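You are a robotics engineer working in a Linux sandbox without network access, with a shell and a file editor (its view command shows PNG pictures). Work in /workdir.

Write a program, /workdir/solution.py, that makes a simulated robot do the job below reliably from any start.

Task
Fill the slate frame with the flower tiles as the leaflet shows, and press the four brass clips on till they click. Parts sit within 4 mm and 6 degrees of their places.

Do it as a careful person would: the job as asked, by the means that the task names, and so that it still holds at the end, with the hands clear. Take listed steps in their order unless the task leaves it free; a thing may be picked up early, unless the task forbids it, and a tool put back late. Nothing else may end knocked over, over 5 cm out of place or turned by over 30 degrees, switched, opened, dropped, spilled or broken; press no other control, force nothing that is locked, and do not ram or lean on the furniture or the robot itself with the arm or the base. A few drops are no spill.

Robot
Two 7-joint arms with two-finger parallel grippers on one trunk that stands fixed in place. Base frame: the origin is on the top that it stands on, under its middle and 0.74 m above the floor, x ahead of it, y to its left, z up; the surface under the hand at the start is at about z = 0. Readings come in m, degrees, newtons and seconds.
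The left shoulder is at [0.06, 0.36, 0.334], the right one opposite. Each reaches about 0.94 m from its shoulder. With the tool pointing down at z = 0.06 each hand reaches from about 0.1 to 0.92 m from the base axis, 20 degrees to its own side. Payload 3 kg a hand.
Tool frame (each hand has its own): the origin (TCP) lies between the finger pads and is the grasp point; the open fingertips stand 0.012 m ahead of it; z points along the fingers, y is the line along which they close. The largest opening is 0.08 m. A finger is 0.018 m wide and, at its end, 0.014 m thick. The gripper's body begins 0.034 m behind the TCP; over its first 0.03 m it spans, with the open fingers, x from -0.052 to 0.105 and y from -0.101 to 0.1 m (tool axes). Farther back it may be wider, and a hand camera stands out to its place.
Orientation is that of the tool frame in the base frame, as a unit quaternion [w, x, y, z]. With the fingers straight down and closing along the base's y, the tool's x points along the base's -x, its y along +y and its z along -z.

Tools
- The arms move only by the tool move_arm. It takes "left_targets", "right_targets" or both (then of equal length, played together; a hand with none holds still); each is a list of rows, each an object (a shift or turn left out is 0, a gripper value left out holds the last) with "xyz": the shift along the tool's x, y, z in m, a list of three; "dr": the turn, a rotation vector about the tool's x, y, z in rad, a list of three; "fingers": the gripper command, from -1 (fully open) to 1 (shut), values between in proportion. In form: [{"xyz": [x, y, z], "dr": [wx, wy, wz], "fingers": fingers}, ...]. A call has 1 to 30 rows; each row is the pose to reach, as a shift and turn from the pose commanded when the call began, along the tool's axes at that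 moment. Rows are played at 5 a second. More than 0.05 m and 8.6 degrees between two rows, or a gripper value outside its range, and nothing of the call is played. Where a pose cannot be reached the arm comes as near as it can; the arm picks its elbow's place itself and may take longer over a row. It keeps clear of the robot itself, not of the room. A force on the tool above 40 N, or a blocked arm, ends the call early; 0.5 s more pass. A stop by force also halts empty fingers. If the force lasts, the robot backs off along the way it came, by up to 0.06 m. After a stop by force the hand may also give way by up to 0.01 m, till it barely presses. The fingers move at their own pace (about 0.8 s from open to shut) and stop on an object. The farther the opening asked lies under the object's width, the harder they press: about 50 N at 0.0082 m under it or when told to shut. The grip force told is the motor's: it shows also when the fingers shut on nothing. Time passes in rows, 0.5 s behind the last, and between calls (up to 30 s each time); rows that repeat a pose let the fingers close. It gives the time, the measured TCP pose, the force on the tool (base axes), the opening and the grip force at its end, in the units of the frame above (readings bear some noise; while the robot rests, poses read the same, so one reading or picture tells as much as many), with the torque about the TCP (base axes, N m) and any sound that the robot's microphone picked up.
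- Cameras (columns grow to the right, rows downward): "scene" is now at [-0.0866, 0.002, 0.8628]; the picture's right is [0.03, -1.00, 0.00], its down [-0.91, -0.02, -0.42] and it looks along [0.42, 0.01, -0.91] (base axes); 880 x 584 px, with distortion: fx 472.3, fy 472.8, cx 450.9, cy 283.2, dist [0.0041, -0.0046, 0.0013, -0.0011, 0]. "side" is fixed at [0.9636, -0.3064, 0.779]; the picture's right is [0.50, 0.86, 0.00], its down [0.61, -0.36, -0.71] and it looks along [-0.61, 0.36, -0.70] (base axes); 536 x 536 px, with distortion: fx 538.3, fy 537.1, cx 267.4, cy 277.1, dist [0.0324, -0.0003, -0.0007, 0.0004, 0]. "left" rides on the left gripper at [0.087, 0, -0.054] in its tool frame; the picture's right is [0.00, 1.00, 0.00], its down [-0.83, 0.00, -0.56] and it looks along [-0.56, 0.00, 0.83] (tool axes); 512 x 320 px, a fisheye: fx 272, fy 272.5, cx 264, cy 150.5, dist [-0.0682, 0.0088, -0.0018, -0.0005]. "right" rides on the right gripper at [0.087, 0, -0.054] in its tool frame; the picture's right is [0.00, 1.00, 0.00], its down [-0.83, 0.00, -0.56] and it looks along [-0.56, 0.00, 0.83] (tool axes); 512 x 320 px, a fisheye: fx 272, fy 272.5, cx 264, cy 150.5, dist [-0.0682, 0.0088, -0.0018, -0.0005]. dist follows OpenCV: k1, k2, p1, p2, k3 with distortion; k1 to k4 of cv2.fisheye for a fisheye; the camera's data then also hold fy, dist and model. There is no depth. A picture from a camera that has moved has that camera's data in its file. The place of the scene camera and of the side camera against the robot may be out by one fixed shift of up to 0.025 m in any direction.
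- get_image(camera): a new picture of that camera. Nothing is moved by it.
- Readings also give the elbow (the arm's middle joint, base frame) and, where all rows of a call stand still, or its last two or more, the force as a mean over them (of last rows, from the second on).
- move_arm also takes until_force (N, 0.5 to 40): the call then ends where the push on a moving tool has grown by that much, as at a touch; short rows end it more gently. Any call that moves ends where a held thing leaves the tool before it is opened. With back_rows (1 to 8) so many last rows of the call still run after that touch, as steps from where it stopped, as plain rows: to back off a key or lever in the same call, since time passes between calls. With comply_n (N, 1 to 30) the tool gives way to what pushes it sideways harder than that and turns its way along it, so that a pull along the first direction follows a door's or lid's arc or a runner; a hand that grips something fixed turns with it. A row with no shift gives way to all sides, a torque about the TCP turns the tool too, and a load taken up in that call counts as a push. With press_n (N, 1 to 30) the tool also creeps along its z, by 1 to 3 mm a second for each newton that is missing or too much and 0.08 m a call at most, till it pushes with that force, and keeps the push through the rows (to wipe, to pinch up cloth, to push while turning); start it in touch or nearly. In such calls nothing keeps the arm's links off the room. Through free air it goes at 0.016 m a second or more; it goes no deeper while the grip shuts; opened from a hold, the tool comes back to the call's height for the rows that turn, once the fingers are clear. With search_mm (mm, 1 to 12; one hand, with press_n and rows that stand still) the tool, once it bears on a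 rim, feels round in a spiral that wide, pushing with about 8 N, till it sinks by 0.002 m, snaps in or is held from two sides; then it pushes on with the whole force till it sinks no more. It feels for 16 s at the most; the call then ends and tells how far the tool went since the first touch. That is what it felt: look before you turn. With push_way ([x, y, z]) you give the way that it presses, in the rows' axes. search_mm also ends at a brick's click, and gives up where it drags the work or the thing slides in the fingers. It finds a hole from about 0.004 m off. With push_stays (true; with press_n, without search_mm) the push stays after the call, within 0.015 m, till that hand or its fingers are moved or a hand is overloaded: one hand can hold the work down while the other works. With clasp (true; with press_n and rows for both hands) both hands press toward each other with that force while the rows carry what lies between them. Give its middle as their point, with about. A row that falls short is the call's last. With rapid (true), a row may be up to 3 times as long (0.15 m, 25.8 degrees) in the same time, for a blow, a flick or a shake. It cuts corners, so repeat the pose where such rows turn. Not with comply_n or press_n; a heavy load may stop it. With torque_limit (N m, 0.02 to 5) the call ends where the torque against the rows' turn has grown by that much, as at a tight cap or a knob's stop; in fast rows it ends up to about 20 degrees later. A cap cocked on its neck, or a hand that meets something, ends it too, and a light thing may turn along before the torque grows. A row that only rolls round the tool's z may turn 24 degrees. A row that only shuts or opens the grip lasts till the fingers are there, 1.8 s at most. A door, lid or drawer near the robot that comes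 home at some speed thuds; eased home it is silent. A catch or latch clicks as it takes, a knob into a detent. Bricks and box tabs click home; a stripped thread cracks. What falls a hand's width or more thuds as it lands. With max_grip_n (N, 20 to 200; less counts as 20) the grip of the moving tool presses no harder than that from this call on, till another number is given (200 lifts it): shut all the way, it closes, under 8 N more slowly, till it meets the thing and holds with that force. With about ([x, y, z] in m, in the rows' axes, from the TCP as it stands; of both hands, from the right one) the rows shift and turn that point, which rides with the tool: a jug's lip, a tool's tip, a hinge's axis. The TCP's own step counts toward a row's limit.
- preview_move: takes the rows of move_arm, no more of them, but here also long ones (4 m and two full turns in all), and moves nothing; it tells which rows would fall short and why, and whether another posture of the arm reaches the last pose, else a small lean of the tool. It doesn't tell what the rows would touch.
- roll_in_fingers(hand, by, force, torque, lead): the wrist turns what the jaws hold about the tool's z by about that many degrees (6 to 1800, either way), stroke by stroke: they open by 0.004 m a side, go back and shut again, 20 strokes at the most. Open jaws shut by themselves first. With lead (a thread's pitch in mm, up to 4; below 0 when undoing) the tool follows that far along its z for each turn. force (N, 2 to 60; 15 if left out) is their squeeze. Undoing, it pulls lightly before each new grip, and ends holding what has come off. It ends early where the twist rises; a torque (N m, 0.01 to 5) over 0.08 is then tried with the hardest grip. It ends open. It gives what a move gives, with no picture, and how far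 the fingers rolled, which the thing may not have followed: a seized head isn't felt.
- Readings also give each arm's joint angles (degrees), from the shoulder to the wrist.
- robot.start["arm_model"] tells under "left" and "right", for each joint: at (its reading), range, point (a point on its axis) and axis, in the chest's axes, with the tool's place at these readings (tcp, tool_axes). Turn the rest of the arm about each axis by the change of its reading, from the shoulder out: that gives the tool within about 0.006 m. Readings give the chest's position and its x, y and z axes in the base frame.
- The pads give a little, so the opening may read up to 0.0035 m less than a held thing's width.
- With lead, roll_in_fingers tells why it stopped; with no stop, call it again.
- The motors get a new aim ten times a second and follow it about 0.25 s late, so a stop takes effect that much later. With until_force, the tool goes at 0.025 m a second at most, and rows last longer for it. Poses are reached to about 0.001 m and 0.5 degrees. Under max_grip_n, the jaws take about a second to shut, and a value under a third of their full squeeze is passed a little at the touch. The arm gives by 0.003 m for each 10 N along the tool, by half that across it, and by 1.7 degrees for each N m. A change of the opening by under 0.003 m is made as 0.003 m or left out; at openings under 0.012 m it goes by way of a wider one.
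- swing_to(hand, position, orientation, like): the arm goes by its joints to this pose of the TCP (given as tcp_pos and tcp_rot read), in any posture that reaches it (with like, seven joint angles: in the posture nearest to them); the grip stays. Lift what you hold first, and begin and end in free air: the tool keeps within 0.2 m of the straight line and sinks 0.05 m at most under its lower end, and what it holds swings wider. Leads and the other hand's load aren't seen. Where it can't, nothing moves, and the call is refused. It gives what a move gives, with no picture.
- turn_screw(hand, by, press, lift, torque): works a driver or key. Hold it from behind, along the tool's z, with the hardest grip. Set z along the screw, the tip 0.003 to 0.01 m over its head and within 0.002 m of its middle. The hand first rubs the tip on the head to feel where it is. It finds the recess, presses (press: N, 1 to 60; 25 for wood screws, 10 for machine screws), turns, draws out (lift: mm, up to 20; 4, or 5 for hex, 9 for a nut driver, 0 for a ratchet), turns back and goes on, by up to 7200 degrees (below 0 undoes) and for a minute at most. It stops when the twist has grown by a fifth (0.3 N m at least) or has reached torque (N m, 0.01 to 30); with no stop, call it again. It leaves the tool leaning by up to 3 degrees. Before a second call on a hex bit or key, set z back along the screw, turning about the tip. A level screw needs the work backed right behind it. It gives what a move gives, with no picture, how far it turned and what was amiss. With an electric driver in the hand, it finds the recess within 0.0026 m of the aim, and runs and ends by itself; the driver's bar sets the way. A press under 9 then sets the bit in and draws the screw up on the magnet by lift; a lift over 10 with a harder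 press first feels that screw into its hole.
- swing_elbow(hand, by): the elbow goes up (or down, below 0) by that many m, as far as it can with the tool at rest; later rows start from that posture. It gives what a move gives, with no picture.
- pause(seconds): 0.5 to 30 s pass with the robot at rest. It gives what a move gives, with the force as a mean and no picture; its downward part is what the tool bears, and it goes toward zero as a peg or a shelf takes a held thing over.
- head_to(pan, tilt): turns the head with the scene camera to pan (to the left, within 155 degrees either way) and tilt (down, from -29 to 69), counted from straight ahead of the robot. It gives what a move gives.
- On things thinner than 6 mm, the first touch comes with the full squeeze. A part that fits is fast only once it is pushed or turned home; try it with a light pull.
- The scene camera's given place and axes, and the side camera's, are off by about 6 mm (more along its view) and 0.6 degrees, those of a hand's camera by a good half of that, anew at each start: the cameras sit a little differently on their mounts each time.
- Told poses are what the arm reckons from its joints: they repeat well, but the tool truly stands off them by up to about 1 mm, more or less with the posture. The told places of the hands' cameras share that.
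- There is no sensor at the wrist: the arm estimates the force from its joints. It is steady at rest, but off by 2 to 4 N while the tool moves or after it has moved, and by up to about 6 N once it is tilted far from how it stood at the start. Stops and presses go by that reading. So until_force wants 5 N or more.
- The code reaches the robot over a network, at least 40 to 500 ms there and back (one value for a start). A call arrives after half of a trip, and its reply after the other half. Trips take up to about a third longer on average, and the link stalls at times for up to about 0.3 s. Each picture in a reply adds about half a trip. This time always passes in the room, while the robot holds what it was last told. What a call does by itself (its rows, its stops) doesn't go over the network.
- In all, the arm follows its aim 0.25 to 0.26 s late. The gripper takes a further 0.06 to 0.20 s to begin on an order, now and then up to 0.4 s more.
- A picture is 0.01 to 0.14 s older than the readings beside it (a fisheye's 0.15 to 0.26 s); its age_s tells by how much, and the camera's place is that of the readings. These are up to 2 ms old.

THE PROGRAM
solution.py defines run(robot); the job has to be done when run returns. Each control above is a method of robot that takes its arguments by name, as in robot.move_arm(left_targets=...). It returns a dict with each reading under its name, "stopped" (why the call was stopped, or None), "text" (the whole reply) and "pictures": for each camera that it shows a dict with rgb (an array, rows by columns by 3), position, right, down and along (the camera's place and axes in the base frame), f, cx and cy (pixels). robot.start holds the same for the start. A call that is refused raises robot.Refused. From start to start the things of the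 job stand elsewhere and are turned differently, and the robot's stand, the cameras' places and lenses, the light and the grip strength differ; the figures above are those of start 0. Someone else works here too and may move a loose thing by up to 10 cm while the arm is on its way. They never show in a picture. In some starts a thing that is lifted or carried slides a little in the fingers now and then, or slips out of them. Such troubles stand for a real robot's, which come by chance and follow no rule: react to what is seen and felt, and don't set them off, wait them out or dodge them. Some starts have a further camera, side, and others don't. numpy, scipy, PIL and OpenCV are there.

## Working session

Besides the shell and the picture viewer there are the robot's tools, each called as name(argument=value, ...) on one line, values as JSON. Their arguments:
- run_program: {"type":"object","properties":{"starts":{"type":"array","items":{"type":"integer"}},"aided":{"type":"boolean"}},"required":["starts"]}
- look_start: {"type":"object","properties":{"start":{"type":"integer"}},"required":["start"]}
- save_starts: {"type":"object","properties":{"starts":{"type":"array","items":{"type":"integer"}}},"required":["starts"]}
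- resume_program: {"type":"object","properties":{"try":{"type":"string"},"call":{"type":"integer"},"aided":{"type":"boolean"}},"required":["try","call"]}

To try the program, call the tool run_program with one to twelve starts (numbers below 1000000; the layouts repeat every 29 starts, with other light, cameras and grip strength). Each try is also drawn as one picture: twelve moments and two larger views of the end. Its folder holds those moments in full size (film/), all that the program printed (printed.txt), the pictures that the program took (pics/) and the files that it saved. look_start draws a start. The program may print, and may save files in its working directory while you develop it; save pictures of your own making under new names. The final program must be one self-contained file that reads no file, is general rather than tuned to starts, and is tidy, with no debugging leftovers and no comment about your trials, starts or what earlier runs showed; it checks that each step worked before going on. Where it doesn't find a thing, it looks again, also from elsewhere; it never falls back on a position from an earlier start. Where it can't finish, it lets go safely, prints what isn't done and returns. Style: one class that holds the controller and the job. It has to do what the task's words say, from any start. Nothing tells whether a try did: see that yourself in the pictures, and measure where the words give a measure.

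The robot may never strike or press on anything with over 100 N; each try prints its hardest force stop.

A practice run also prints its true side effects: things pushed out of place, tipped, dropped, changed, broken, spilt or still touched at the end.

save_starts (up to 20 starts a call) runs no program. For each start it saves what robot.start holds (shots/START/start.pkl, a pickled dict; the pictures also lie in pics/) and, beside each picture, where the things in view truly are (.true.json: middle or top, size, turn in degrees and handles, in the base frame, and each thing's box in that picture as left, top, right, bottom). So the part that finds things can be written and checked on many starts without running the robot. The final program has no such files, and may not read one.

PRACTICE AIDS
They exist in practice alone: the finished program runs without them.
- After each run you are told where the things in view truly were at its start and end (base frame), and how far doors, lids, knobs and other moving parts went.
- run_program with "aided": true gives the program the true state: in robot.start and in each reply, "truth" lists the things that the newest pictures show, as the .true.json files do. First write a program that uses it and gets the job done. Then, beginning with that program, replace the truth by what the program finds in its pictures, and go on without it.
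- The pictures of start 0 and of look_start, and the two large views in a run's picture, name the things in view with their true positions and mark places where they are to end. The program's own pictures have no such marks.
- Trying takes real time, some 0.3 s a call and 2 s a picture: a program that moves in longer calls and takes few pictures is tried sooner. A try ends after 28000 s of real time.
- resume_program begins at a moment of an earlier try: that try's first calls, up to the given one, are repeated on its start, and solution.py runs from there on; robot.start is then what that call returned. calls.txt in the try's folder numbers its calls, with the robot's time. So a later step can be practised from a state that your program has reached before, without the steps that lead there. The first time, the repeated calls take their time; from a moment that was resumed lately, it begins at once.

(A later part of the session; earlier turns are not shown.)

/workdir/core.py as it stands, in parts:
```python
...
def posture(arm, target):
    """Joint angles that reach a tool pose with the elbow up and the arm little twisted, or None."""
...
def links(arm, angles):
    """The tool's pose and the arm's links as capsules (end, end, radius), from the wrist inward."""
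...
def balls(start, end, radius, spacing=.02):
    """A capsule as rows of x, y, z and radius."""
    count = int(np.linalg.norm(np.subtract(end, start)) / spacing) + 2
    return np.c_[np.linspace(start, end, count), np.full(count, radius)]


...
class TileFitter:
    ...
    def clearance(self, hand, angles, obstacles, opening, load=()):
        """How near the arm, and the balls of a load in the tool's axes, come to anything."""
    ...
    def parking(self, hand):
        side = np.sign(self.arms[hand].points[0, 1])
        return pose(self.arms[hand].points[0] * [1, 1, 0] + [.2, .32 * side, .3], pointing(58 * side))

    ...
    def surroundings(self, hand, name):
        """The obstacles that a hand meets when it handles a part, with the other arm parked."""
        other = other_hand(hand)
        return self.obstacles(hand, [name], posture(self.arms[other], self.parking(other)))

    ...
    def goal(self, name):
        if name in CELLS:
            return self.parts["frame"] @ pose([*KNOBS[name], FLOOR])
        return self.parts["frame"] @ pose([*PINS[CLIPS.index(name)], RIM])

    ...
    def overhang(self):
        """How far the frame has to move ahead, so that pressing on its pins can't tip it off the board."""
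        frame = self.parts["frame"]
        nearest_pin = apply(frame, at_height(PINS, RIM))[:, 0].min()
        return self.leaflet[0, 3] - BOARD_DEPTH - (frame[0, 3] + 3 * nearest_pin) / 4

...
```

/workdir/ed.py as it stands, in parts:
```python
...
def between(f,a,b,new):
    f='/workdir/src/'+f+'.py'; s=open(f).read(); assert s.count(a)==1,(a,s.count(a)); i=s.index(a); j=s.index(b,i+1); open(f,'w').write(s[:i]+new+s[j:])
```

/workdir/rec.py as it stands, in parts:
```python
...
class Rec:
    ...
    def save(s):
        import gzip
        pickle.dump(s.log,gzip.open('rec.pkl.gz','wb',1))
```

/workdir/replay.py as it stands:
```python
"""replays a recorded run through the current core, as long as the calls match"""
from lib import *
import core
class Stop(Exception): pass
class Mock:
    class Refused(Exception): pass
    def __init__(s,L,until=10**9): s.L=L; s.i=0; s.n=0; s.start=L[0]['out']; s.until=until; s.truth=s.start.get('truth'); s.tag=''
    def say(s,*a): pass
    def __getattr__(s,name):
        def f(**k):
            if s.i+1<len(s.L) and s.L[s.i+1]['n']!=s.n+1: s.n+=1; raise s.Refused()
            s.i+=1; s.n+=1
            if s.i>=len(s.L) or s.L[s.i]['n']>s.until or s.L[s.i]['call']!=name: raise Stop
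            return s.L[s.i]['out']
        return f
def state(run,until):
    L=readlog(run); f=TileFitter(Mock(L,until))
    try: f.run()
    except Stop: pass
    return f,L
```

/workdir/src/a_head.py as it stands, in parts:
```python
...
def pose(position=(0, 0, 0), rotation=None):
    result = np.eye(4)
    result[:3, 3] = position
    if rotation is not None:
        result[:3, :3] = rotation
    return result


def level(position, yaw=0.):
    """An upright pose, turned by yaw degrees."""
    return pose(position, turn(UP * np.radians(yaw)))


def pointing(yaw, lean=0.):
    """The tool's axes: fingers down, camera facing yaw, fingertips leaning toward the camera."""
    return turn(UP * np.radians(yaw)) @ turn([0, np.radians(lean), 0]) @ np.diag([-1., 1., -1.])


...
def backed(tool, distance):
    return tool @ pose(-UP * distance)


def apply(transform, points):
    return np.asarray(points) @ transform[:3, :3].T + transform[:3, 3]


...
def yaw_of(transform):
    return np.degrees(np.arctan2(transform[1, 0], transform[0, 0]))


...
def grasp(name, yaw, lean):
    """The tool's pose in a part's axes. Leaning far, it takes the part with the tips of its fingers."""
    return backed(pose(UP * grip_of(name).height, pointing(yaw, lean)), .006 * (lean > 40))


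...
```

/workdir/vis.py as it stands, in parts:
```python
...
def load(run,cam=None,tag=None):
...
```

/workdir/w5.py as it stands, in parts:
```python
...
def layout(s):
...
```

```bash
cd /workdir && cat src/f_job.py
```

```text
    # ------------------------------------------------------------------------------ planning

    def ease(self, hand, tool, obstacles, opening):
        """How much room the arm has at a tool pose and on the ways in and out; below zero if none."""
        arm, room = self.arms[hand], .03
        for stop in [tool, backed(tool, HOVER)] + [lifted(tool)] * bool(tilt_of(tool) < 160):
            angles = posture(arm, stop)
            if angles is None:
                return -1.
            room = min(room, self.clearance(hand, angles, obstacles, opening), .08 * joint_room(arm, angles))
            if room < 0:
                break
        return room / (1 + .3 * angles[4] ** 2)

    def surroundings(self, hand, name):
        """The obstacles that a hand meets when it handles a part, with the other arm parked."""
        other = other_hand(hand)
        return self.obstacles(hand, [name], posture(self.arms[other], self.parking(other)))

    def holds(self, name, place, ways, opening):
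        """The ease of those ways (hand, yaw, lean) to hold a part at a place that leave room."""
        obstacles = {hand: self.surroundings(hand, name) for hand in HANDS}
        eases = {way: self.ease(way[0], place @ grasp(name, *way[1:]), obstacles[way[0]], opening) for way in ways}
        return {way: ease for way, ease in eases.items() if ease > .002}

    def choose(self, name, eases):
        """The easiest way that the robot can reach, shunning those near one that has failed."""
        def merit(way):
            failures = sum(.5 + (abs((way[1] - yaw + 180) % 360 - 180) < 25) for hand, yaw, _ in self.failed if hand == way[0])
            return eases[way] * .5 ** failures / (1 + abs(way[2]) / 30)

        for way in sorted(eases, key=merit, reverse=True)[:50]:
            self.take_turn(way[0])
            if self.can_reach(way[0], self.parts[name] @ grasp(name, *way[1:])):
                return way
        return None

    def goal(self, name):
        if name in CELLS:
            return self.parts["frame"] @ pose([*KNOBS[name], FLOOR])
        return self.parts["frame"] @ pose([*PINS[CLIPS.index(name)], RIM])

    def direct_ways(self, name, place, at_goal):
        """The ways to take a part from a place that also serve at its goal, and leave room enough."""
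        if name in CLIPS:
            eases = self.holds(name, place, product({way[0] for way in at_goal}, YAWS, [0]), CLIP_GRIP.approach)
        else:
            eases = self.holds(name, place, at_goal, TILE_GRIP.approach)
            eases = {way: 1.5 / (1 / ease + 1 / at_goal[way]) for way, ease in eases.items()}
        return {way: ease for way, ease in eases.items() if ease > .004}

    def plan(self, name):
        """A way to take a part, whether it can go straight to its goal so, and the ways that serve there."""
        at_goal = self.holds(name, self.goal(name), product(HANDS, YAWS, [0]), grip_of(name).release)
        if not at_goal:
            raise Setback("no hand has room at the frame")
        place = self.parts[name]
        way = is_flat(place) and len(self.failed) < 3 and self.choose(name, self.direct_ways(name, place, at_goal))
        if way:
            return way, True, at_goal
        eases = {}
        for leans in LEANS:
            eases.update(self.holds(name, place, product(HANDS, YAWS, leans), grip_of(name).approach))
            if leans is LEANS[-1] or max(eases.values(), default=0) > .008 and len(self.failed) < 4:
                way = self.choose(name, eases)
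                if way:
                    return way, False, at_goal
        del self.parts[name]
        raise Setback("no hand has room to take it")

    def free_spot(self, grip, at_goal):
        """A pose on the board to set the load down at with a grip, so that it can be taken anew for its goal."""
        hand, name = self.load.hand, self.load.name
        frame, foot = self.parts["frame"], self.leaflet[0, 3]
        spots = np.array(list(product(foot - np.arange(.06, .29, .02), frame[1, 3] + np.arange(-.3, .31, .02))))
        things = np.vstack([part_balls(kind_of(other), place) for other, place in self.parts.items()])
        room = (cdist(spots, things[:, :2]) - things[:, 3]).min(1) - np.linalg.norm(OUTLINES[kind_of(name)], axis=1).max()
        room[outside(OUTLINES["frame"], apply(inverse(frame), at_height(spots, 0.))) < 0] = -1
        obstacles = self.obstacles(hand)
        for i in np.argsort(.04 * np.abs(spots[:, 1]) - np.minimum(room, .025))[:60]:
            if room[i] < .004:
                continue
            places = [level([*spots[i], BOARD_TOP], yaw) for yaw in YAWS[::2]]
            eases = [self.ease(hand, place @ grip, obstacles, grip_of(name).release) for place in places]
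            for j in np.argsort(eases)[::-1][:4]:
                if (eases[j] > .006 and self.direct_ways(name, places[j], at_goal)
                        and self.can_reach(hand, places[j] @ grip)):
                    return places[j]
        raise Setback("no free spot was found on the board")

    # ------------------------------------------------------------------------------ handling

    def find_again(self, name, views):
        """Bring a part's place up to date from close pictures."""
        last = self.parts[name]
        found = self.settled(views, name, last)
        if len(views) == 1 or found.support < .7:
            rivals = [rival for rival in self.recognise(views[-1], name) if self.is_new(name, rival.pose)]
            found = max([found, *rivals], key=lambda result: result.support + .08 * (result is found))
        if found.support < .5:
            del self.parts[name]
            raise Setback("it isn't where it was")
        self.parts[name] = found.pose
        if apart(last, found.pose) > .015:
            raise Setback("it lies otherwise than was thought")

    def take(self, name, hand, grip):
        """Grasp a part and lift it; tell whether it lay flat."""
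        self.set_fingers(hand, grip_of(name).approach)
        self.travel(hand, backed(self.parts[name] @ grip, HOVER))
        views = []
        for back in (.032, 0):
            views.append(self.look(hand))
            self.find_again(name, views)
            tool = self.parts[name] @ grip
            if (np.linalg.norm(difference(self.aims[hand], tool)[3:]) > .3
                    or self.ease(hand, tool, self.obstacles(hand, [name]), self.opening(hand)) < -.001):
                raise Setback("it lies otherwise than was thought")
            self.move(hand, backed(tool, back), .005, until_force=TOUCH + 3)
            if np.linalg.norm(difference(self.tool(hand), backed(tool, back))[:3]) > .003:
                raise Setback("the fingers didn't get to it")
        self.set_fingers(hand, 0.)
        narrowest, widest = grip_of(name).widths
        if not (narrowest < self.opening(hand) < widest and self.is_squeezing(hand)):
            raise Setback("the grasp missed")
        place = self.parts.pop(name)
        held = inverse(self.tool(hand)) @ place
        held[1, 3] -= apply(held, UP * grip_of(name).height)[1]
        self.load = SimpleNamespace(name=name, hand=hand, held=held, width=self.opening(hand))
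        seen, support = self.measure_load(self.look(hand), (.0015, .001, 0, 0, 0, .04), (8, 4, 2, 2))
        if support > .45:
            self.load.held = seen
        self.lift(hand)
        self.check_grip()
        return is_flat(place)

    def check_grip(self):
        if self.opening(self.load.hand) < self.load.width / 2 or not self.is_squeezing(self.load.hand):
            self.load = None
            raise Setback("it slipped out of the fingers")

    def measure_load(self, view, spread, reaches):
        """How the load sits in the hand by a picture, and how well that is supported."""
        self.check_grip()
        found = fit([view], kind_of(self.load.name), view.tool @ self.load.held,
                    np.multiply(spread, [1] * 3 + [self.load.name in CELLS] * 3), reaches, pivot=view.tool)
        return inverse(view.tool) @ found.pose, found.support

    def watch_load(self, view):
        """Follow the load if it has slid in the fingers, as long as it still hangs level."""
        held, support = self.measure_load(view, (.0005, .0005, .001, 0, .01, .01), (4, 2, 2))
        if support < .85:
            slid = self.measure_load(view, (.002, .0007, .004, .02, .06, .04), (14, 8, 4, 2))
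            if slid[1] > support + .15:
                held, support = slid
        if support < .45:
            raise Setback("it can't be made out in the fingers")
        self.load.held = held
        if 180 - tilt_of(held) > 4:
            raise Setback("it has tipped in the fingers")

    def let_go(self):
        """Open the fingers and lift them off the load."""
        load, self.load = self.load, None
        self.parts[load.name] = self.tool(load.hand) @ load.held
        self.set_fingers(load.hand, grip_of(load.name).release)
        self.move(load.hand, backed(self.aims[load.hand], HOVER), .01)

    def set_down(self, way, at_goal):
        """Put the load on a free spot of the board."""
        hand, name = self.load.hand, self.load.name
        grip = grasp(name, way[1], np.clip(way[2], -24, 52))
        spot = self.free_spot(grip, at_goal)
        self.travel(hand, lifted(spot @ grip, self.load_balls(hand)))
        self.check_grip()
        self.move(hand, raised(spot @ grip, .025), .006, until_force=TOUCH)
        self.move(hand, raised(spot @ grip, -.006), .004, until_force=TOUCH)
        self.let_go()
        self.parts[name] = spot

    def turned_goal(self, yaw):
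        return self.goal(self.load.name) @ level((0, 0, 0), yaw)

    def insert(self):
        """Put the load in its cell or on its pin."""
        hand, name, yaw = self.load.hand, self.load.name, 0
        if name in CLIPS:
            obstacles = self.obstacles(hand)
            yaw = max(YAWS, key=lambda yaw: self.ease(
                hand, self.turned_goal(yaw) @ inverse(self.load.held), obstacles, CLIP_GRIP.release))
        goal = self.turned_goal(yaw)
        self.travel(hand, raised(goal, CARRY_HEIGHT - goal[2, 3]) @ inverse(self.load.held))
        for low in (False, True):
            view = self.look(hand)
            self.check_grip()
            if not (low and name in CLIPS):
                self.watch_load(view)
            self.follow_frame(view)
            self.move(hand, raised(self.turned_goal(yaw), .013) @ inverse(self.load.held), .005, until_force=TOUCH)
        self.sink(self.turned_goal(yaw))
        if name in CLIPS:
            self.press_home(hand)
        self.let_go()

    def sink(self, goal):
        """Lower the load into its goal; where it is held up, press it, and then feel round for the way in."""
        hand, name = self.load.hand, self.load.name
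        self.move(hand, raised(goal, -.006) @ inverse(self.load.held), .003, until_force=TOUCH)
        for options in ({"press_n": 14}, {"press_n": 10, "search_mm": 4}, None):
            self.check_grip()
            offset = (self.tool(hand) @ self.load.held - goal)[:3, 3]
            self.robot.say("gap", name, (offset * 1e3).round(1), offset[2])
            if offset[2] < (.002 if name in CELLS else .003) + .0015 * (options is None):
                break
            if options is None:
                raise Setback("it didn't go in")
            self.play(hand, [{}] * 5, **options)
        if name in CELLS and np.hypot(*offset[:2]) > .003:
            self.move(hand, pose([*-offset[:2], .0005]) @ self.aims[hand], .001, until_force=6)

    def press_home(self, hand):
        """Push the clip in the hand ever harder, till it clicks."""
        for _ in range(12):
            reply = self.move(hand, backed(self.aims[hand], -.002), .001)
            if reply.get("heard") in ("snap", "click"):
                return
            if reply["stopped"]:
                break
        raise Setback("it didn't click")

    def is_seated(self, name, views):
        """Whether pictures show a part lying flat at its goal."""
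        hemmed = []
        if name in CELLS:
            cell = CELLS[name]
            beside = (cell + np.roll(cell, -1, 0)) / 2 + .005 * side_normals(cell)
            hemmed = [i for i, point in enumerate(beside)
                      if all(outside(CELLS[other], point) > 0 for other in CELLS if other not in self.fitted)]
        spread = np.multiply((.002, .002, .002, .04, .04, .03), (1, 1, *[len(views) > 1] * 3, name in CELLS))
        found = fit(views, kind_of(name), self.goal(name), spread, others=self.others(name), hemmed=hemmed)
        off = difference(self.goal(name), found.pose)
        self.robot.say("seat" if len(views) == 1 else "check", name, round(found.support, 2), (off * ([1e3] * 3 + [57.3] * 3)).round(1))
        return found.support > .45 and np.linalg.norm(off[:3]) < .003 and np.linalg.norm(off[3:]) < .07

    # ------------------------------------------------------------------------------ the job

    def fit_part(self, name):
        """One go at bringing a part to its goal, or to a spot from where the next go can."""
        if name not in self.parts:
            self.survey([part for part in (*TILE_ORDER, *CLIPS) if part not in self.fitted])
        if name not in self.parts:
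            raise Setback("it wasn't found")
        way, direct, at_goal = self.plan(name)
        self.robot.say("plan", name, way, direct)
        hand = way[0]
        self.failed.append(way)
        flat = self.take(name, hand, grasp(name, *way[1:]))
        self.failed = []
        try:
            if direct and flat:
                self.insert()
        except Setback as setback:
            print(f"{name}: {setback}")
            if not self.load:
                raise
            self.lift(hand)
        if self.load:
            self.set_down(way, at_goal)
            return
        if name in CELLS:
            view = self.look(hand)
            self.follow_frame(view)
            if not self.is_seated(name, [view]):
                raise Setback("it doesn't lie in its cell")
        self.parts[name] = self.goal(name)
        self.fitted.append(name)

    def get_clear(self):
        """Let go of everything without dropping it, and lift both hands."""
        if self.load:
            hand = self.load.hand
            self.move(hand, raised(self.aims[hand], -self.aims[hand][2, 3]), .004, until_force=TOUCH)
            self.let_go()
        for hand in HANDS:
            if self.tool(hand)[2, 3] < CARRY_HEIGHT + TILE_GRIP.height - .01:
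                if self.opening(hand) > .005:
                    self.set_fingers(hand, max(self.opening(hand) + .01 * self.is_squeezing(hand), CLIP_GRIP.release))
                self.move(hand, backed(self.aims[hand], .03), .01)
                self.lift(hand)

    def insist(self, label, step, is_done, goes):
        """Repeat a step till it is done, getting clear after each setback."""
        self.failed = []
        for _ in range(goes):
            if is_done():
                break
            try:
                step()
            except Setback as setback:
                print(f"{label}: {setback}")
                self.get_clear()
        return is_done()

    def overhang(self):
        """How far the frame has to move ahead, so that pressing on its pins can't tip it off the board."""
        frame = self.parts["frame"]
        nearest_pin = apply(frame, at_height(PINS, RIM))[:, 0].min()
        return self.leaflet[0, 3] - BOARD_DEPTH - (frame[0, 3] + 3 * nearest_pin) / 4

    def push_frame(self):
        """Slide the frame ahead, with the fingertips in its recess against the far wall."""
        self.pushes += 1
        frame = self.parts["frame"]
        normals = at_height(side_normals(rectangle(RECESS_HALF)), 0.)
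        normal = normals[(normals @ frame[0, :3]).argmax()]
        tip = apply(frame, normal * (np.r_[RECESS_HALF, 0] - .014) + UP * (FLOOR + FINGER_TIP))
        way = frame[:3, :3] @ normal * [1, 1, 0]
        shift = way / way[0] * (self.overhang() + .01)
        yaw = np.degrees(np.arctan2(way[1], way[0]))
        options = [(hand, pose(tip, pointing(yaw + about))) for hand in HANDS for about in (0, 180)]

        def ease(option):
            hand, tool = option
            return min(self.ease(hand, stop, self.surroundings(hand, "frame"), .05) for stop in (tool, pose(shift) @ tool))

        hand, tool = max(options, key=ease)
        self.take_turn(hand)
        self.set_fingers(hand, .05)
        self.travel(hand, raised(tool, HOVER))
        self.follow_frame(self.look(hand))
        tool = self.parts["frame"] @ inverse(frame) @ tool
        self.move(hand, raised(tool, .015), .005, until_force=TOUCH)
        tool[2, 3] = BOARD_TOP + FLOOR + FINGER_TIP + .0015
        self.move(hand, tool, .0015, until_force=15)
        if self.tool(hand)[2, 3] > tool[2, 3] + .003:
            raise Setback("the fingers didn't get into the frame")
        self.move(hand, pose(shift) @ self.aims[hand], .0025, until_force=32)
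        self.move(hand, pose(-.004 * way) @ self.aims[hand])
        self.lift(hand)

    def prepare(self):
        """Find the frame, learn the cameras on it, and get it to rest firmly on the board."""
        self.survey(["frame", *TILE_ORDER])
        if "frame" not in self.parts:
            raise Setback("the frame wasn't found")
        views = [view for hand in HANDS for view in self.calibrate(hand)]
        if self.overhang() > .005 and self.pushes < 3:
            self.push_frame()
            return
        frame = self.parts["frame"]
        evidence = sum(fleck_contrast(view, frame) for view in views) / len(views)
        self.robot.say("flecks", evidence, yaw_of(frame))
        if evidence + .005 * frame[0, 1] < 0:
            self.parts["frame"] = frame @ level((0, 0, 0), 180)
        self.survey([*TILE_ORDER, *CLIPS])
        self.ready = True

    def inspect(self, names):
        """Look at the frame from all round, and strike those parts off that aren't in their places."""
        hand = HANDS[int(self.parts["frame"][1, 3] < 0)]
        self.set_fingers(hand, FULL_OPENING)
        views = self.circle_frame(hand)
        if not views:
            raise Setback("the frame can't be looked at")
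        self.follow_frame(views[-1])
        for name in [name for name in names if name in self.fitted and not self.is_seated(name, views)]:
            print(f"{name}: it isn't in its place")
            self.fitted.remove(name)
            del self.parts[name]

    def fit_all(self, names):
        """Fit parts one by one and inspect them, in several rounds if need be; tell whether all are in."""
        for _ in range(3):
            for name in names:
                self.insist(name, lambda: self.fit_part(name), lambda: name in self.fitted, 8)
            try:
                self.inspect(names)
            except Setback as setback:
                print(f"inspection: {setback}")
            if all(name in self.fitted for name in names):
                return True
        return False

    def run(self):
        for hand in HANDS:
            self.move(hand, raised(self.tool(hand), max(0, .34 - self.tool(hand)[2, 3])), .04)
        if self.insist("frame", self.prepare, lambda: self.ready, 7) and self.fit_all(TILE_ORDER):
            self.fit_all(CLIPS)
        for hand in HANDS:
            self.insist(f"{hand} arm", lambda: self.park(hand), lambda: self.is_parked(hand), 2)
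        missing = [name for name in (*TILE_ORDER, *CLIPS) if name not in self.fitted]
        print("Not done: " + ", ".join(missing) if missing else "All tiles and clips are fitted.")


def run(robot):
    TileFitter(robot).run()
```

```bash
cd /workdir && cat y3.py y4.py w5.py ed.py wrapper.py rec.py diag.py sm.py build.sh
```

```text
from w5 import *
for s in range(29):
    f=layout(s); f.take_turn=lambda h:None; f.can_reach=lambda *a:True; out=[]
    ov=f.overhang()
    if ov>.005: f.parts['frame']=pose((ov+.008,0,0))@f.parts['frame']
    for n in [*TILE_ORDER,*CLIPS]:
        if n not in f.parts: continue
        try:
            w,d,g=f.plan(n); e=f.holds(n,f.parts[n],[w],grip_of(n).approach)[w]
            if not d and abs(w[2])>24 or e<.004 or len(g)<4: out.append('%s %s%d e%.0f g%d'%(n,w[0][0],w[2],e*1e3,len(g)))
        except Setback as e: out.append(n+' '+str(e))
        f.parts[n]=f.goal(n); f.fitted.append(n)
    print(s,'; '.join(out),flush=True)
from w5 import *
for s in (6,8,10,13,14,21,22,25,27,7):
    f=layout(s); ov=f.overhang()
    if ov>.005: f.parts['frame']=pose((ov+.008,0,0))@f.parts['frame']
    f.parts={'frame':f.parts['frame']}; out=[]
    for n in [*TILE_ORDER,*CLIPS]:
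        g=f.goal(n); near='left' if g[1,3]>0 else 'right'; far=other_hand(near); r=np.hypot(g[0,3]-.06,abs(g[1,3])-.36)
        if r<.3:
            ob=f.surroundings(far,n); best=-1
            tool,caps=links(f.arms[near],posture(f.arms[near],f.parking(near))); ob=np.vstack([balls(*c) for c in caps])
            for y in YAWS:
                a=posture(f.arms[far],g@grasp(n,y,0))
                if a is not None: best=max(best,f.clearance(far,a,np.vstack([ob]),.036)); 
            E=[max(f.holds(n,g,product([near],YAWS,[l,-l]),grip_of(n).release).values(),default=0) for l in (0,10,20,30)]
            out.append('%s r%.0f far%.0f near%s'%(n,r*1e3,best*1e3,(np.array(E)*1e3).round().astype(int)))
        f.parts[n]=g
    print(s,'; '.join(out),flush=True)
import json,glob
from lib import *
from replay import Mock
def layout(s):
    T={}
    for fn in glob.glob(f'shots/{s}/pics/*.true.json'):
        for t in json.load(open(fn))['things']:
            k=t['name']+str(t['centre']); T.setdefault(k,t)
    T=list(T.values()); st=pickle.load(open(f'shots/{s}/start.pkl','rb')); f=TileFitter(Mock([dict(out=st)]))
    lf=tru(T,'leaflet')[0]; f.leaflet=level((lf['centre'][0]-.0965,0,0)); k=0
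    for t in T:
        if 'size' not in t: continue
        n=t['name'].split()[0]; p=true_pose(t)
        if n in CELLS:
            if t['tilt']>3:
                side=abs(t['centre'][1]-lf['centre'][1])>.40 and t['centre'][0]>.24
                ax=np.array([-np.sign(t['centre'][1]),0,0]) if side else np.array([0,-1.,0]); c=np.array(t['centre'])
                p=pose(c)@pose(rotation=turn(ax*np.radians(t['tilt'])))@pose(-c)@p
            else: p[2,3]=round(p[2,3]/.012)*.012
            f.parts[n]=p
        elif n=='slate': p[2,3]=.012; f.parts['frame']=p
        elif n=='brass': k+=1; f.parts[f'clip {k}']=p
    return f
if __name__=='__main__':
  for s in range(29):
    f=layout(s); out=[]
    for n in [*TILE_ORDER,*CLIPS]:
        if n not in f.parts: out.append(n+' unseen'); continue
        p=f.parts[n]; best=(-1,)
        for leans in ((0,),(12,-12),(24,-24),(36,),(45,),(55,),(62,),(70,)):
            e=f.holds(n,p,product(HANDS,range(0,360,15),leans),grip_of(n).approach)
            if e: w=max(e,key=e.get); best=max(best,(e[w],w))
            if best[0]>.006: break
        if best[0]<.006 or abs(best[1][2])>24: out.append('%s (%.0f,%.0f) t%.0f r%.0f: %s'%(n,p[0,3]*1e3,p[1,3]*1e3,tilt_of(p),1e3*np.hypot(p[0,3]-.06,abs(p[1,3])-.36),'NONE' if best[0]<0 else '%.0f %s%d'%(best[0]*1e3,best[1][0][0],best[1][2])))
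    if out: print(s,'; '.join(out),flush=True)
def sub(f,a,b):
    f='/workdir/src/'+f+'.py'; s=open(f).read(); assert s.count(a)==1,(f,a[:50],s.count(a)); open(f,'w').write(s.replace(a,b))
def between(f,a,b,new):
    f='/workdir/src/'+f+'.py'; s=open(f).read(); assert s.count(a)==1,(a,s.count(a)); i=s.index(a); j=s.index(b,i+1); open(f,'w').write(s[:i]+new+s[j:])
import sys; sys.path.insert(0,'/workdir')
import importlib, traceback, builtins, time
import core; importlib.reload(core)
from rec import Rec
import diag
def run(robot):
    r=Rec(robot); f=core.TileFitter(r); core.print=lambda *a:(r.say('PRINT',*a),builtins.print(*a))
    diag.attach(f,r)
    try: f.run()
    except Exception: r.say(traceback.format_exc()); print(traceback.format_exc()[-600:])
    finally: r.save()
import pickle,numpy as np
class Rec:
    """records every call; dev only"""
    def __init__(s,robot):
        s.r=robot; s.start=robot.start; s.Refused=robot.Refused; s.log=[]; s.st=dict(robot.start); s.tag=''; s.truth=robot.start.get('truth'); s.txt=open('trace.txt','w'); s.n=0
        s.log.append(dict(call='start',out=dict(robot.start),tag='',n=0))
    def say(s,*a):
        print(*a,file=s.txt,flush=True)
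    def __getattr__(s,name):
        def f(**k):
            s.n+=1
            try: o=getattr(s.r,name)(**k)
            except s.Refused as e:
                s.say(s.n,name,'REFUSED',str(e)[:200]); raise
            if o.get('truth'): s.truth=o['truth']
            if name=='get_image': s.say('pic',s.n)
            if name not in('get_image','preview_move'):
                s.st.update(o)
                h=k.get('hand') or ('left' if 'left_targets' in k else 'right')
                extra=[l for l in o['text'].split('\n') if not l.startswith(('time_s','left_','right_','chest','head','left joints','right joints','truth'))]
                s.say(s.n,o['time_s'],name[:5],h[0],o[h+'_tcp_pos'],'F',o[h+'_contact_force'],'w',o[h+'_grip_width'],o[h+'_grasp_force'],{a:b for a,b in k.items() if a not in('left_targets','right_targets','hand','position','orientation','like')} or '',' | '.join(extra)[:300])
            s.log.append(dict(call=name,args=k,out=o,tag=s.tag,n=s.n,st={a:b for a,b in s.st.items() if a not in('pictures','truth','text','arm_model')}))
            return o
        return f
    def save(s):
        import gzip
        pickle.dump(s.log,gzip.open('rec.pkl.gz','wb',1))
"""dev only: logs estimates against the truth"""
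import numpy as np, core, time
from core import *
U=np.array([1e3]*3+[57.3]*3)
def true_pose(t):
    n=t['name'].split()[0]
    if n in CELLS:
        mid=(OUTLINES[n].min(0)+OUTLINES[n].max(0))/2
        return level([*t['centre'][:2],t['centre'][2]-t['size'][2]/2],t['yaw'])@pose([*-mid,0])
    return level([*t['centre'][:2],t['centre'][2]-t['size'][2]/2],t['yaw'])
def err(r,name,p):
    T=[t for t in (r.truth or []) if {'frame':'slate'}.get(name,kind_of(name)) in t['name']]
    if not T: return ''
    t=min(T,key=lambda t:apart(true_pose(t),p)); g=true_pose(t)
    return 'ERR %s dyaw %.1f tilt %.0f/%d'%(((p[:3,3]-g[:3,3])*1e3).round(1),0 if 'clip' in name else (yaw_of(p)-yaw_of(g)+180)%360-180,tilt_of(p),t['tilt'])
def attach(f,r):
    np.set_printoptions(precision=2,suppress=True,linewidth=200)
    fit0=core.fit; last={}
    def fit(*a,**k):
        last['r']=fit0(*a,**k); return last['r']
    core.fit=fit
    def wrap(n,after):
        g=getattr(f,n)
        def h(*a,**k):
            r.tag=n; t=time.process_time()
            try: return g(*a,**k)
            finally:
                try: r.say('#',n,'%.1fs'%(time.process_time()-t),after(*a,**k))
                except Exception as e: r.say('#',n,'diag',repr(e))
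        setattr(f,n,h)
    wrap('survey',lambda names:'foot %.3f\n'%f.leaflet[0,3]+'\n'.join('#   %s %s %s'%(n,(f.parts[n][:3,3]*1e3).round(0),err(r,n,f.parts[n])) if n in f.parts else '#   %s MISSING'%n for n in names))
    wrap('calibrate',lambda h:'%s sup %.2f mount %s %s'%(h,last['r'].support,f.mount_errors[h]*U,err(r,'frame',f.parts['frame'])))
    wrap('follow_frame',lambda v:'sup %.2f doubt %s at %s %.2f %s'%(last['r'].support,(last['r'].doubt*U)[[0,1,5]],f.parts['frame'][:2,3]*1e3,yaw_of(f.parts['frame']),err(r,'frame',f.parts['frame'])))
    wrap('find_again',lambda n,v:'%s lastsup %.2f %s'%(n,last['r'].support,err(r,n,f.parts[n])))
    def ld(*a):
        l=f.load; d=difference(inverse(pose(UP*grip_of(l.name).height,pointing(heading(inverse(l.held))))),l.held)
        return '%s sup %.2f held %s head %.1f tilt %.1f %s'%(l.name,last['r'].support,l.held[:3,3]*1e3,heading(inverse(l.held)),180-tilt_of(l.held),err(r,l.name,f.tool(l.hand)@l.held))
    wrap('watch_load',ld); wrap('take',ld)
    wrap('plan',lambda n:n); wrap('free_spot',lambda *a:'')
"""python3 sm.py NNN.. : short summary of runs"""
import sys,glob,re
for pre in sys.argv[1:]:
  for d in sorted(glob.glob(f'/workdir/runs/{pre}*')):
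    out=[]
    for l in open(d+'/trace.txt'):
        w=l.split()
        if l.startswith('plan'): out.append('\n  '+re.sub(r"[',()]",'',l[5:].strip()).replace('right','R').replace('left','L').replace(' True','').replace('False','stage'))
        elif l.startswith('gap'): out.append(('search ' if 'after' in l else '')+'gap %.1f'%(float(w[-1])*1e3))
        elif l.startswith('seat'): out.append('seat '+re.sub(r' +',' ',' '.join(w[2:])))
        elif l.startswith(('PRINT','Traceback')) or 'Error' in l and 'diag' not in l: out.append('<'+l.strip().replace('PRINT ','')[:110]+'>')
        elif l.startswith('check'): out.append(('\n  check ' if w[1]=='teal' or w[2]=='1' else '')+re.sub(r' +',' ',' '.join(w[2+(w[1]=='clip'):])).replace('-0.','-.').replace(' 0.',' .').replace('[ ','['))
        elif 'REFUSED' in l: out.append('!')
        elif 'heard' in l: out.append('['+l.split('heard:')[1].strip()[:20]+' '+prev+']')
        elif l.startswith('flecks'): out.append('flecks %.3f'%float(w[1]))
        if ' F [' in l: prev=l.split(' F [')[1].split(']')[0].split()[-1]
    print(d[14:],' '.join(out))
#!/bin/sh
export LC_ALL=C; cd /workdir && cat src/[a-z]*_*.py > core.py && python3 -c "import core"
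```

```bash
cd /workdir && ls runs | tail -12; ls runs/022_start0 runs/022_start0/film | head -40; cat start0/pics/000_side.true.json 2>/dev/null | head -c 600; python3 - <<'E'
import json,glob,collections
c=collections.Counter()
for f in glob.glob('shots/*/pics/*.true.json'):
    for t in json.load(open(f))['things']: c[t['name']]+=1
print(c)
E
```

```text
016_start2
017_start0
018_start3
019_start2
020_start2
021_start0
021_start1
021_start24
022_start0
022_start1
022_start24
023_start24
runs/022_start0:
calls.txt
film.png
printed.txt
solution.py
trace.txt
Counter({'brass clip': 640, 'slate frame': 160, 'green flower tile': 160, 'yellow flower tile': 160, 'blue flower tile': 160, 'pink flower tile': 160, 'red flower tile': 160, 'teal flower tile': 160, 'orange flower tile': 160, 'purple flower tile': 160, 'tile panel leaflet': 160, 'rubber stamp': 124, 'panel ware board': 112, 'ink pad': 52, 'delivery note': 24})ls: cannot access 'runs/022_start0/film': No such file or directory
```

```bash
cd /workdir && python3 - <<'E'
from PIL import Image
import glob
fs=[]
for s in (0,6,8,10,14,21):
    for c in ('scene','side'):
        g=glob.glob(f'shots/{s}/pics/*_{c}.png')
        if g: fs.append(g[0])
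W=Image.new('RGB',(1600,1200))
for i,f in enumerate(fs[:12]):
    im=Image.open(f).convert('RGB'); im.thumbnail((400,400)); W.paste(im,((i%4)*400,(i//4)*400))
W.save('v/a.png'); print(fs)
E
```

```text
['shots/0/pics/000_scene.png', 'shots/0/pics/000_side.png', 'shots/6/pics/000_scene.png', 'shots/6/pics/000_side.png', 'shots/8/pics/000_scene.png', 'shots/8/pics/000_side.png', 'shots/10/pics/000_scene.png', 'shots/10/pics/000_side.png', 'shots/14/pics/000_scene.png', 'shots/14/pics/000_side.png', 'shots/21/pics/000_scene.png', 'shots/21/pics/000_side.png']
```

View /workdir/v/a.png

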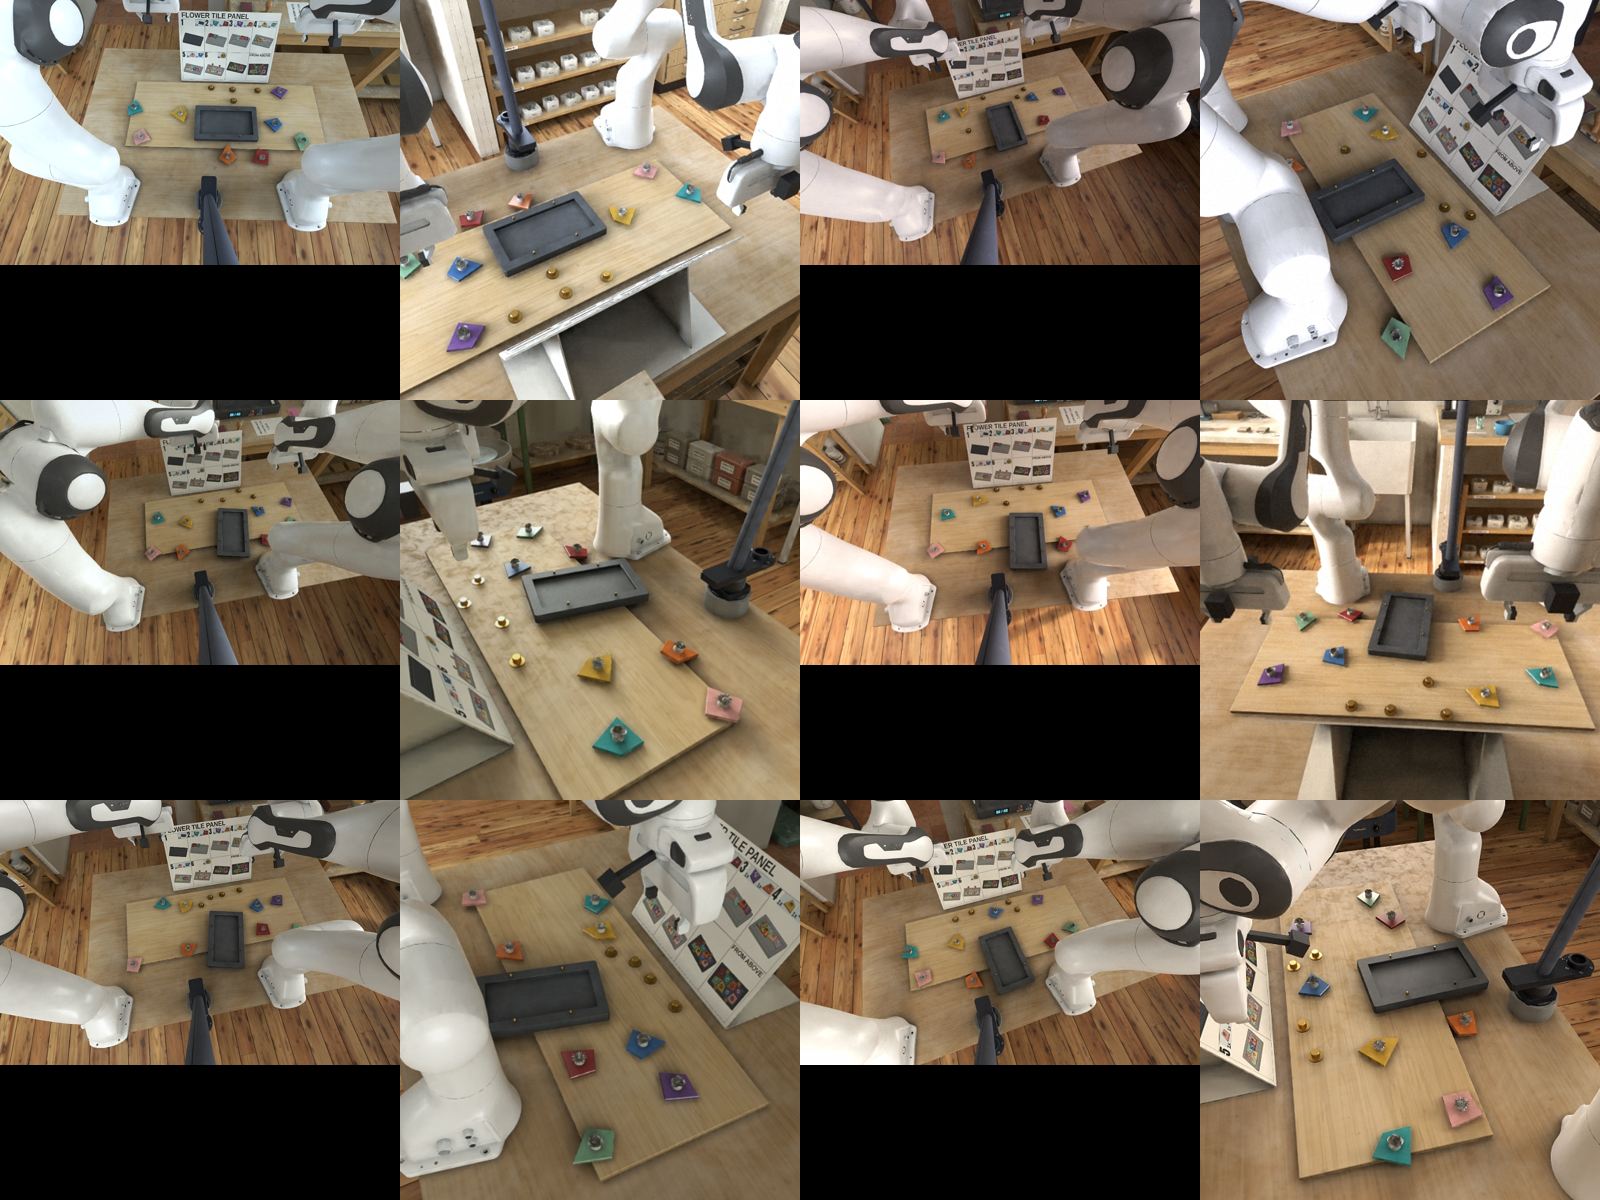

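```bash
cd /workdir && python3 - <<'E'
from ed import *
between('d_control','    def parking(self, hand):','    def is_parked','''    def parking(self, hand):
        """A pose out to the side, where the arm's shoulder is turned edge on to the frame."""
        foot = self.arms[hand].points[0] * [1, 1, 0]
        yaw = 120 * np.sign(foot[1])
        return pose(apply(level(foot, yaw), [.34, 0, .3]), pointing(yaw))

''')
E
./build.sh && python3 y4.py | cut -c1-420
```

```text
6 purple r227 far74 near[0 0 3 8]; orange r272 far74 near[ 0  4 11  6]; pink r274 far74 near[ 0  5 11 11]; clip 2 r226 far74 near[0 0 0 5]
8 teal r265 far74 near[ 0  3 10 15]; purple r195 far72 near[0 0 0 4]; orange r231 far74 near[0 0 3 6]; pink r249 far74 near[ 0  0  8 11]; blue r271 far74 near[0 3 3 3]; clip 1 r270 far75 near[0 2 5 5]; clip 2 r183 far56 near[0 0 0 0]; clip 4 r293 far75 near[0 3 3 4]
10 teal r292 far74 near[ 0  9 15 18]; purple r227 far74 near[0 0 2 8]; orange r260 far74 near[0 0 9 6]; pink r281 far74 near[ 0  6 11 11]; clip 1 r293 far75 near[0 4 5 5]; clip 2 r212 far74 near[0 0 0 5]
13 
14 teal r282 far74 near[ 0  7 13 16]; purple r222 far74 near[0 0 0 8]; orange r252 far74 near[0 0 7 6]; pink r277 far74 near[ 0  5 11 11]; blue r295 far74 near[0 4 4 3]; clip 1 r281 far75 near[0 3 5 5]; clip 2 r205 far74 near[0 0 0 5]
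21 red r270 far74 near[ 0  4 11  8]; yellow r259 far74 near[ 0  0 10  4]; green r226 far74 near[0 0 0 0]; clip 3 r216 far74 near[0 0 0 4]
22 teal r274 far74 near[ 0  5 14 20]; red r274 far74 near[ 0  5  9 13]; orange r293 far74 near[ 0  6 10  6]; clip 1 r237 far75 near[0 0 5 5]; clip 2 r269 far75 near[0 3 5 5]
25 
27 pink r256 far74 near[0 0 9 7]; blue r284 far74 near[0 2 2 2]; clip 4 r237 far74 near[0 0 4 5]
7 green r276 far74 near[0 3 4 6]; clip 3 r264 far74 near[0 0 5 5]
```

```bash
cd /workdir && timeout 560 python3 y3.py
```

```text
0 
1 red r64 e10 g43
2 green r61 e9 g37
3 
4 green l44 e17 g36
5 green l44 e20 g37
6 green r44 e13 g36
7 
8 red r61 e8 g44; clip 2 no hand has room at the frame
9 green r61 e11 g36
10 red r61 e7 g44; green r44 e18 g35
11 
12 green r44 e22 g37
13 pink r44 e16 g26
14 green r44 e22 g34
15 
16 pink r-36 e15 g44
17 red l-36 e10 g44
18 red r61 e10 g44; green r44 e20 g37
19 green r55 e15 g37
20 green r67 e11 g37
21 
22 red r64 e12 g22; green r44 e18 g34
23 
24 green r61 e7 g37
25 
26 green l44 e14 g37
27 red r64 e9 g43; green r44 e8 g37
28 red l-36 e12 g44; green r44 e20 g37; pink r-36 e11 g44
```

```bash
cd /workdir && cat > y5.py <<'E'
from w5 import *
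f=layout(8); ov=f.overhang(); print('ov',ov, f.parts['frame'][:3,3], yaw_of(f.parts['frame']))
f.parts['frame']=pose((ov+.008,0,0))@f.parts['frame']
f.parts={'frame':f.parts['frame']}
for n in TILE_ORDER+CLIPS[:1]: f.parts[n]=f.goal(n)
n='clip 2'; g=f.goal(n); print(g[:3,3])
ob=f.surroundings('left',n)
tool,caps=links(f.arms['right'],posture(f.arms['right'],f.parking('right')))
for y in YAWS:
    row=[]
    for stop in (g@grasp(n,y,0),backed(g@grasp(n,y,0),HOVER)):
        a=posture(f.arms['left'],stop)
        if a is None: row.append('none'); continue
        row.append('all %.0f | '%(f.clearance('left',a,ob,.025)*1e3)+' '.join('%.0f'%(1e3*f.clearance('left',a,balls(*c),.025)) for c in caps[4:]))
    print(y,row)
E
python3 y5.py
```

```text
ov 0.005221193329485424 [ 0.26 -0.2   0.01] 167.0
[ 0.21 -0.25  0.04]
0 ['all -12 | 62 56 33 47', 'all -12 | 40 46 33 89']
15 ['all -0 | 62 56 59 70', 'all -5 | 40 51 59 106']
30 ['all -1 | 62 56 63 72', 'all -5 | 40 51 63 111']
45 ['all -1 | 62 56 63 74', 'all -5 | 40 51 63 113']
60 ['all -2 | 62 56 63 73', 'all -5 | 40 51 63 112']
75 ['all 3 | 62 56 63 73', 'all -5 | 40 51 63 112']
90 ['all 3 | 62 56 48 61', 'all -5 | 40 51 48 99']
105 ['all -21 | 62 56 24 40', 'all -21 | 40 51 24 84']
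120 ['all -33 | 62 56 12 28', 'all -33 | 40 51 12 75']
135 ['all -29 | 62 56 16 28', 'all -29 | 40 47 16 75']
150 ['all -32 | 62 56 13 26', 'all -32 | 40 47 13 74']
165 ['all -30 | 62 56 15 31', 'all -30 | 40 47 15 78']
180 ['all -12 | 62 56 33 47', 'all -12 | 40 46 33 89']
195 ['all -11 | 62 56 34 47', 'all -11 | 40 51 34 95']
210 ['all -33 | 62 56 12 31', 'all -33 | 40 51 12 83']
225 ['all -38 | 62 56 7 27', 'all -38 | 40 51 7 81']
240 ['none', 'none']
255 ['none', 'none']
270 ['all -0 | 62 56 45 56', 'all -5 | 40 51 45 99']
285 ['all -21 | 62 56 24 40', 'all -21 | 40 51 24 84']
300 ['all -33 | 62 56 12 28', 'all -33 | 40 51 12 75']
315 ['all -29 | 62 56 16 28', 'all -29 | 40 47 16 75']
330 ['all -32 | 62 56 13 26', 'all -32 | 40 47 13 74']
345 ['all -30 | 62 56 15 31', 'all -30 | 40 47 15 78']
```

```bash
cd /workdir && cat > y5.py <<'E'
from w5 import *
f=layout(8); ov=f.overhang()
f.parts={'frame':f.parts['frame']}
for n in TILE_ORDER+CLIPS[:1]: f.parts[n]=f.goal(n)
n='clip 2'; g=f.goal(n); print(g[:3,3])
for yaw,r,z in [(120,.34,.3),(120,.42,.3),(120,.48,.3),(120,.42,.2),(135,.42,.25),(105,.42,.25)]:
  foot=f.arms['right'].points[0]*[1,1,0]; P=pose(apply(level(foot,-yaw),[r,0,z]),pointing(-yaw))
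  A=posture(f.arms['right'],P)
  tool,caps=links(f.arms['right'],A); row=[]
  for y in (45,75):
    for stop in (g@grasp(n,y,0),backed(g@grasp(n,y,0),HOVER)):
        a=posture(f.arms['left'],stop)
        row.append(' '.join('%.0f'%(1e3*f.clearance('left',a,balls(*c),.025)) for c in caps[4:]))
  print(yaw,r,z,np.degrees(A).round(),row)
E
python3 y5.py; cat > solution.py <<'E'
from PIL import Image
def run(robot):
    for i,p in enumerate((120,-120)):
        robot.head_to(pan=p,tilt=35)
        Image.fromarray(robot.get_image(camera='scene')['pictures']['scene']['rgb']).save(f'h{i}.png')
E
```

```text
[ 0.19 -0.25  0.04]
120 0.34 0.3 [-120.  -36.   -0.  158.    0.   58.    0.] ['52 50 53 65', '30 45 53 106', '52 50 53 63', '30 45 53 103']
120 0.42 0.3 [-120.  -20.   -0.  145.    0.   55.    0.] ['53 50 53 65', '45 45 53 106', '53 50 53 63', '45 45 53 103']
120 0.48 0.3 [-120.   -9.    0.  134.   -0.   55.    0.] ['53 50 53 65', '48 45 53 106', '53 50 53 63', '48 45 53 103']
120 0.42 0.2 [-120.   -9.   -0.  151.    0.   38.    0.] ['53 50 53 65', '48 45 53 106', '53 50 53 63', '48 45 53 103']
135 0.42 0.25 [-135.  -15.   -0.  149.    0.   47.    0.] ['53 60 53 65', '48 55 53 106', '53 60 53 63', '48 55 53 103']
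105 0.42 0.25 [-105.  -15.   -0.  149.    0.   47.    0.] ['53 34 53 65', '48 28 53 106', '53 34 53 63', '48 28 53 103']
```

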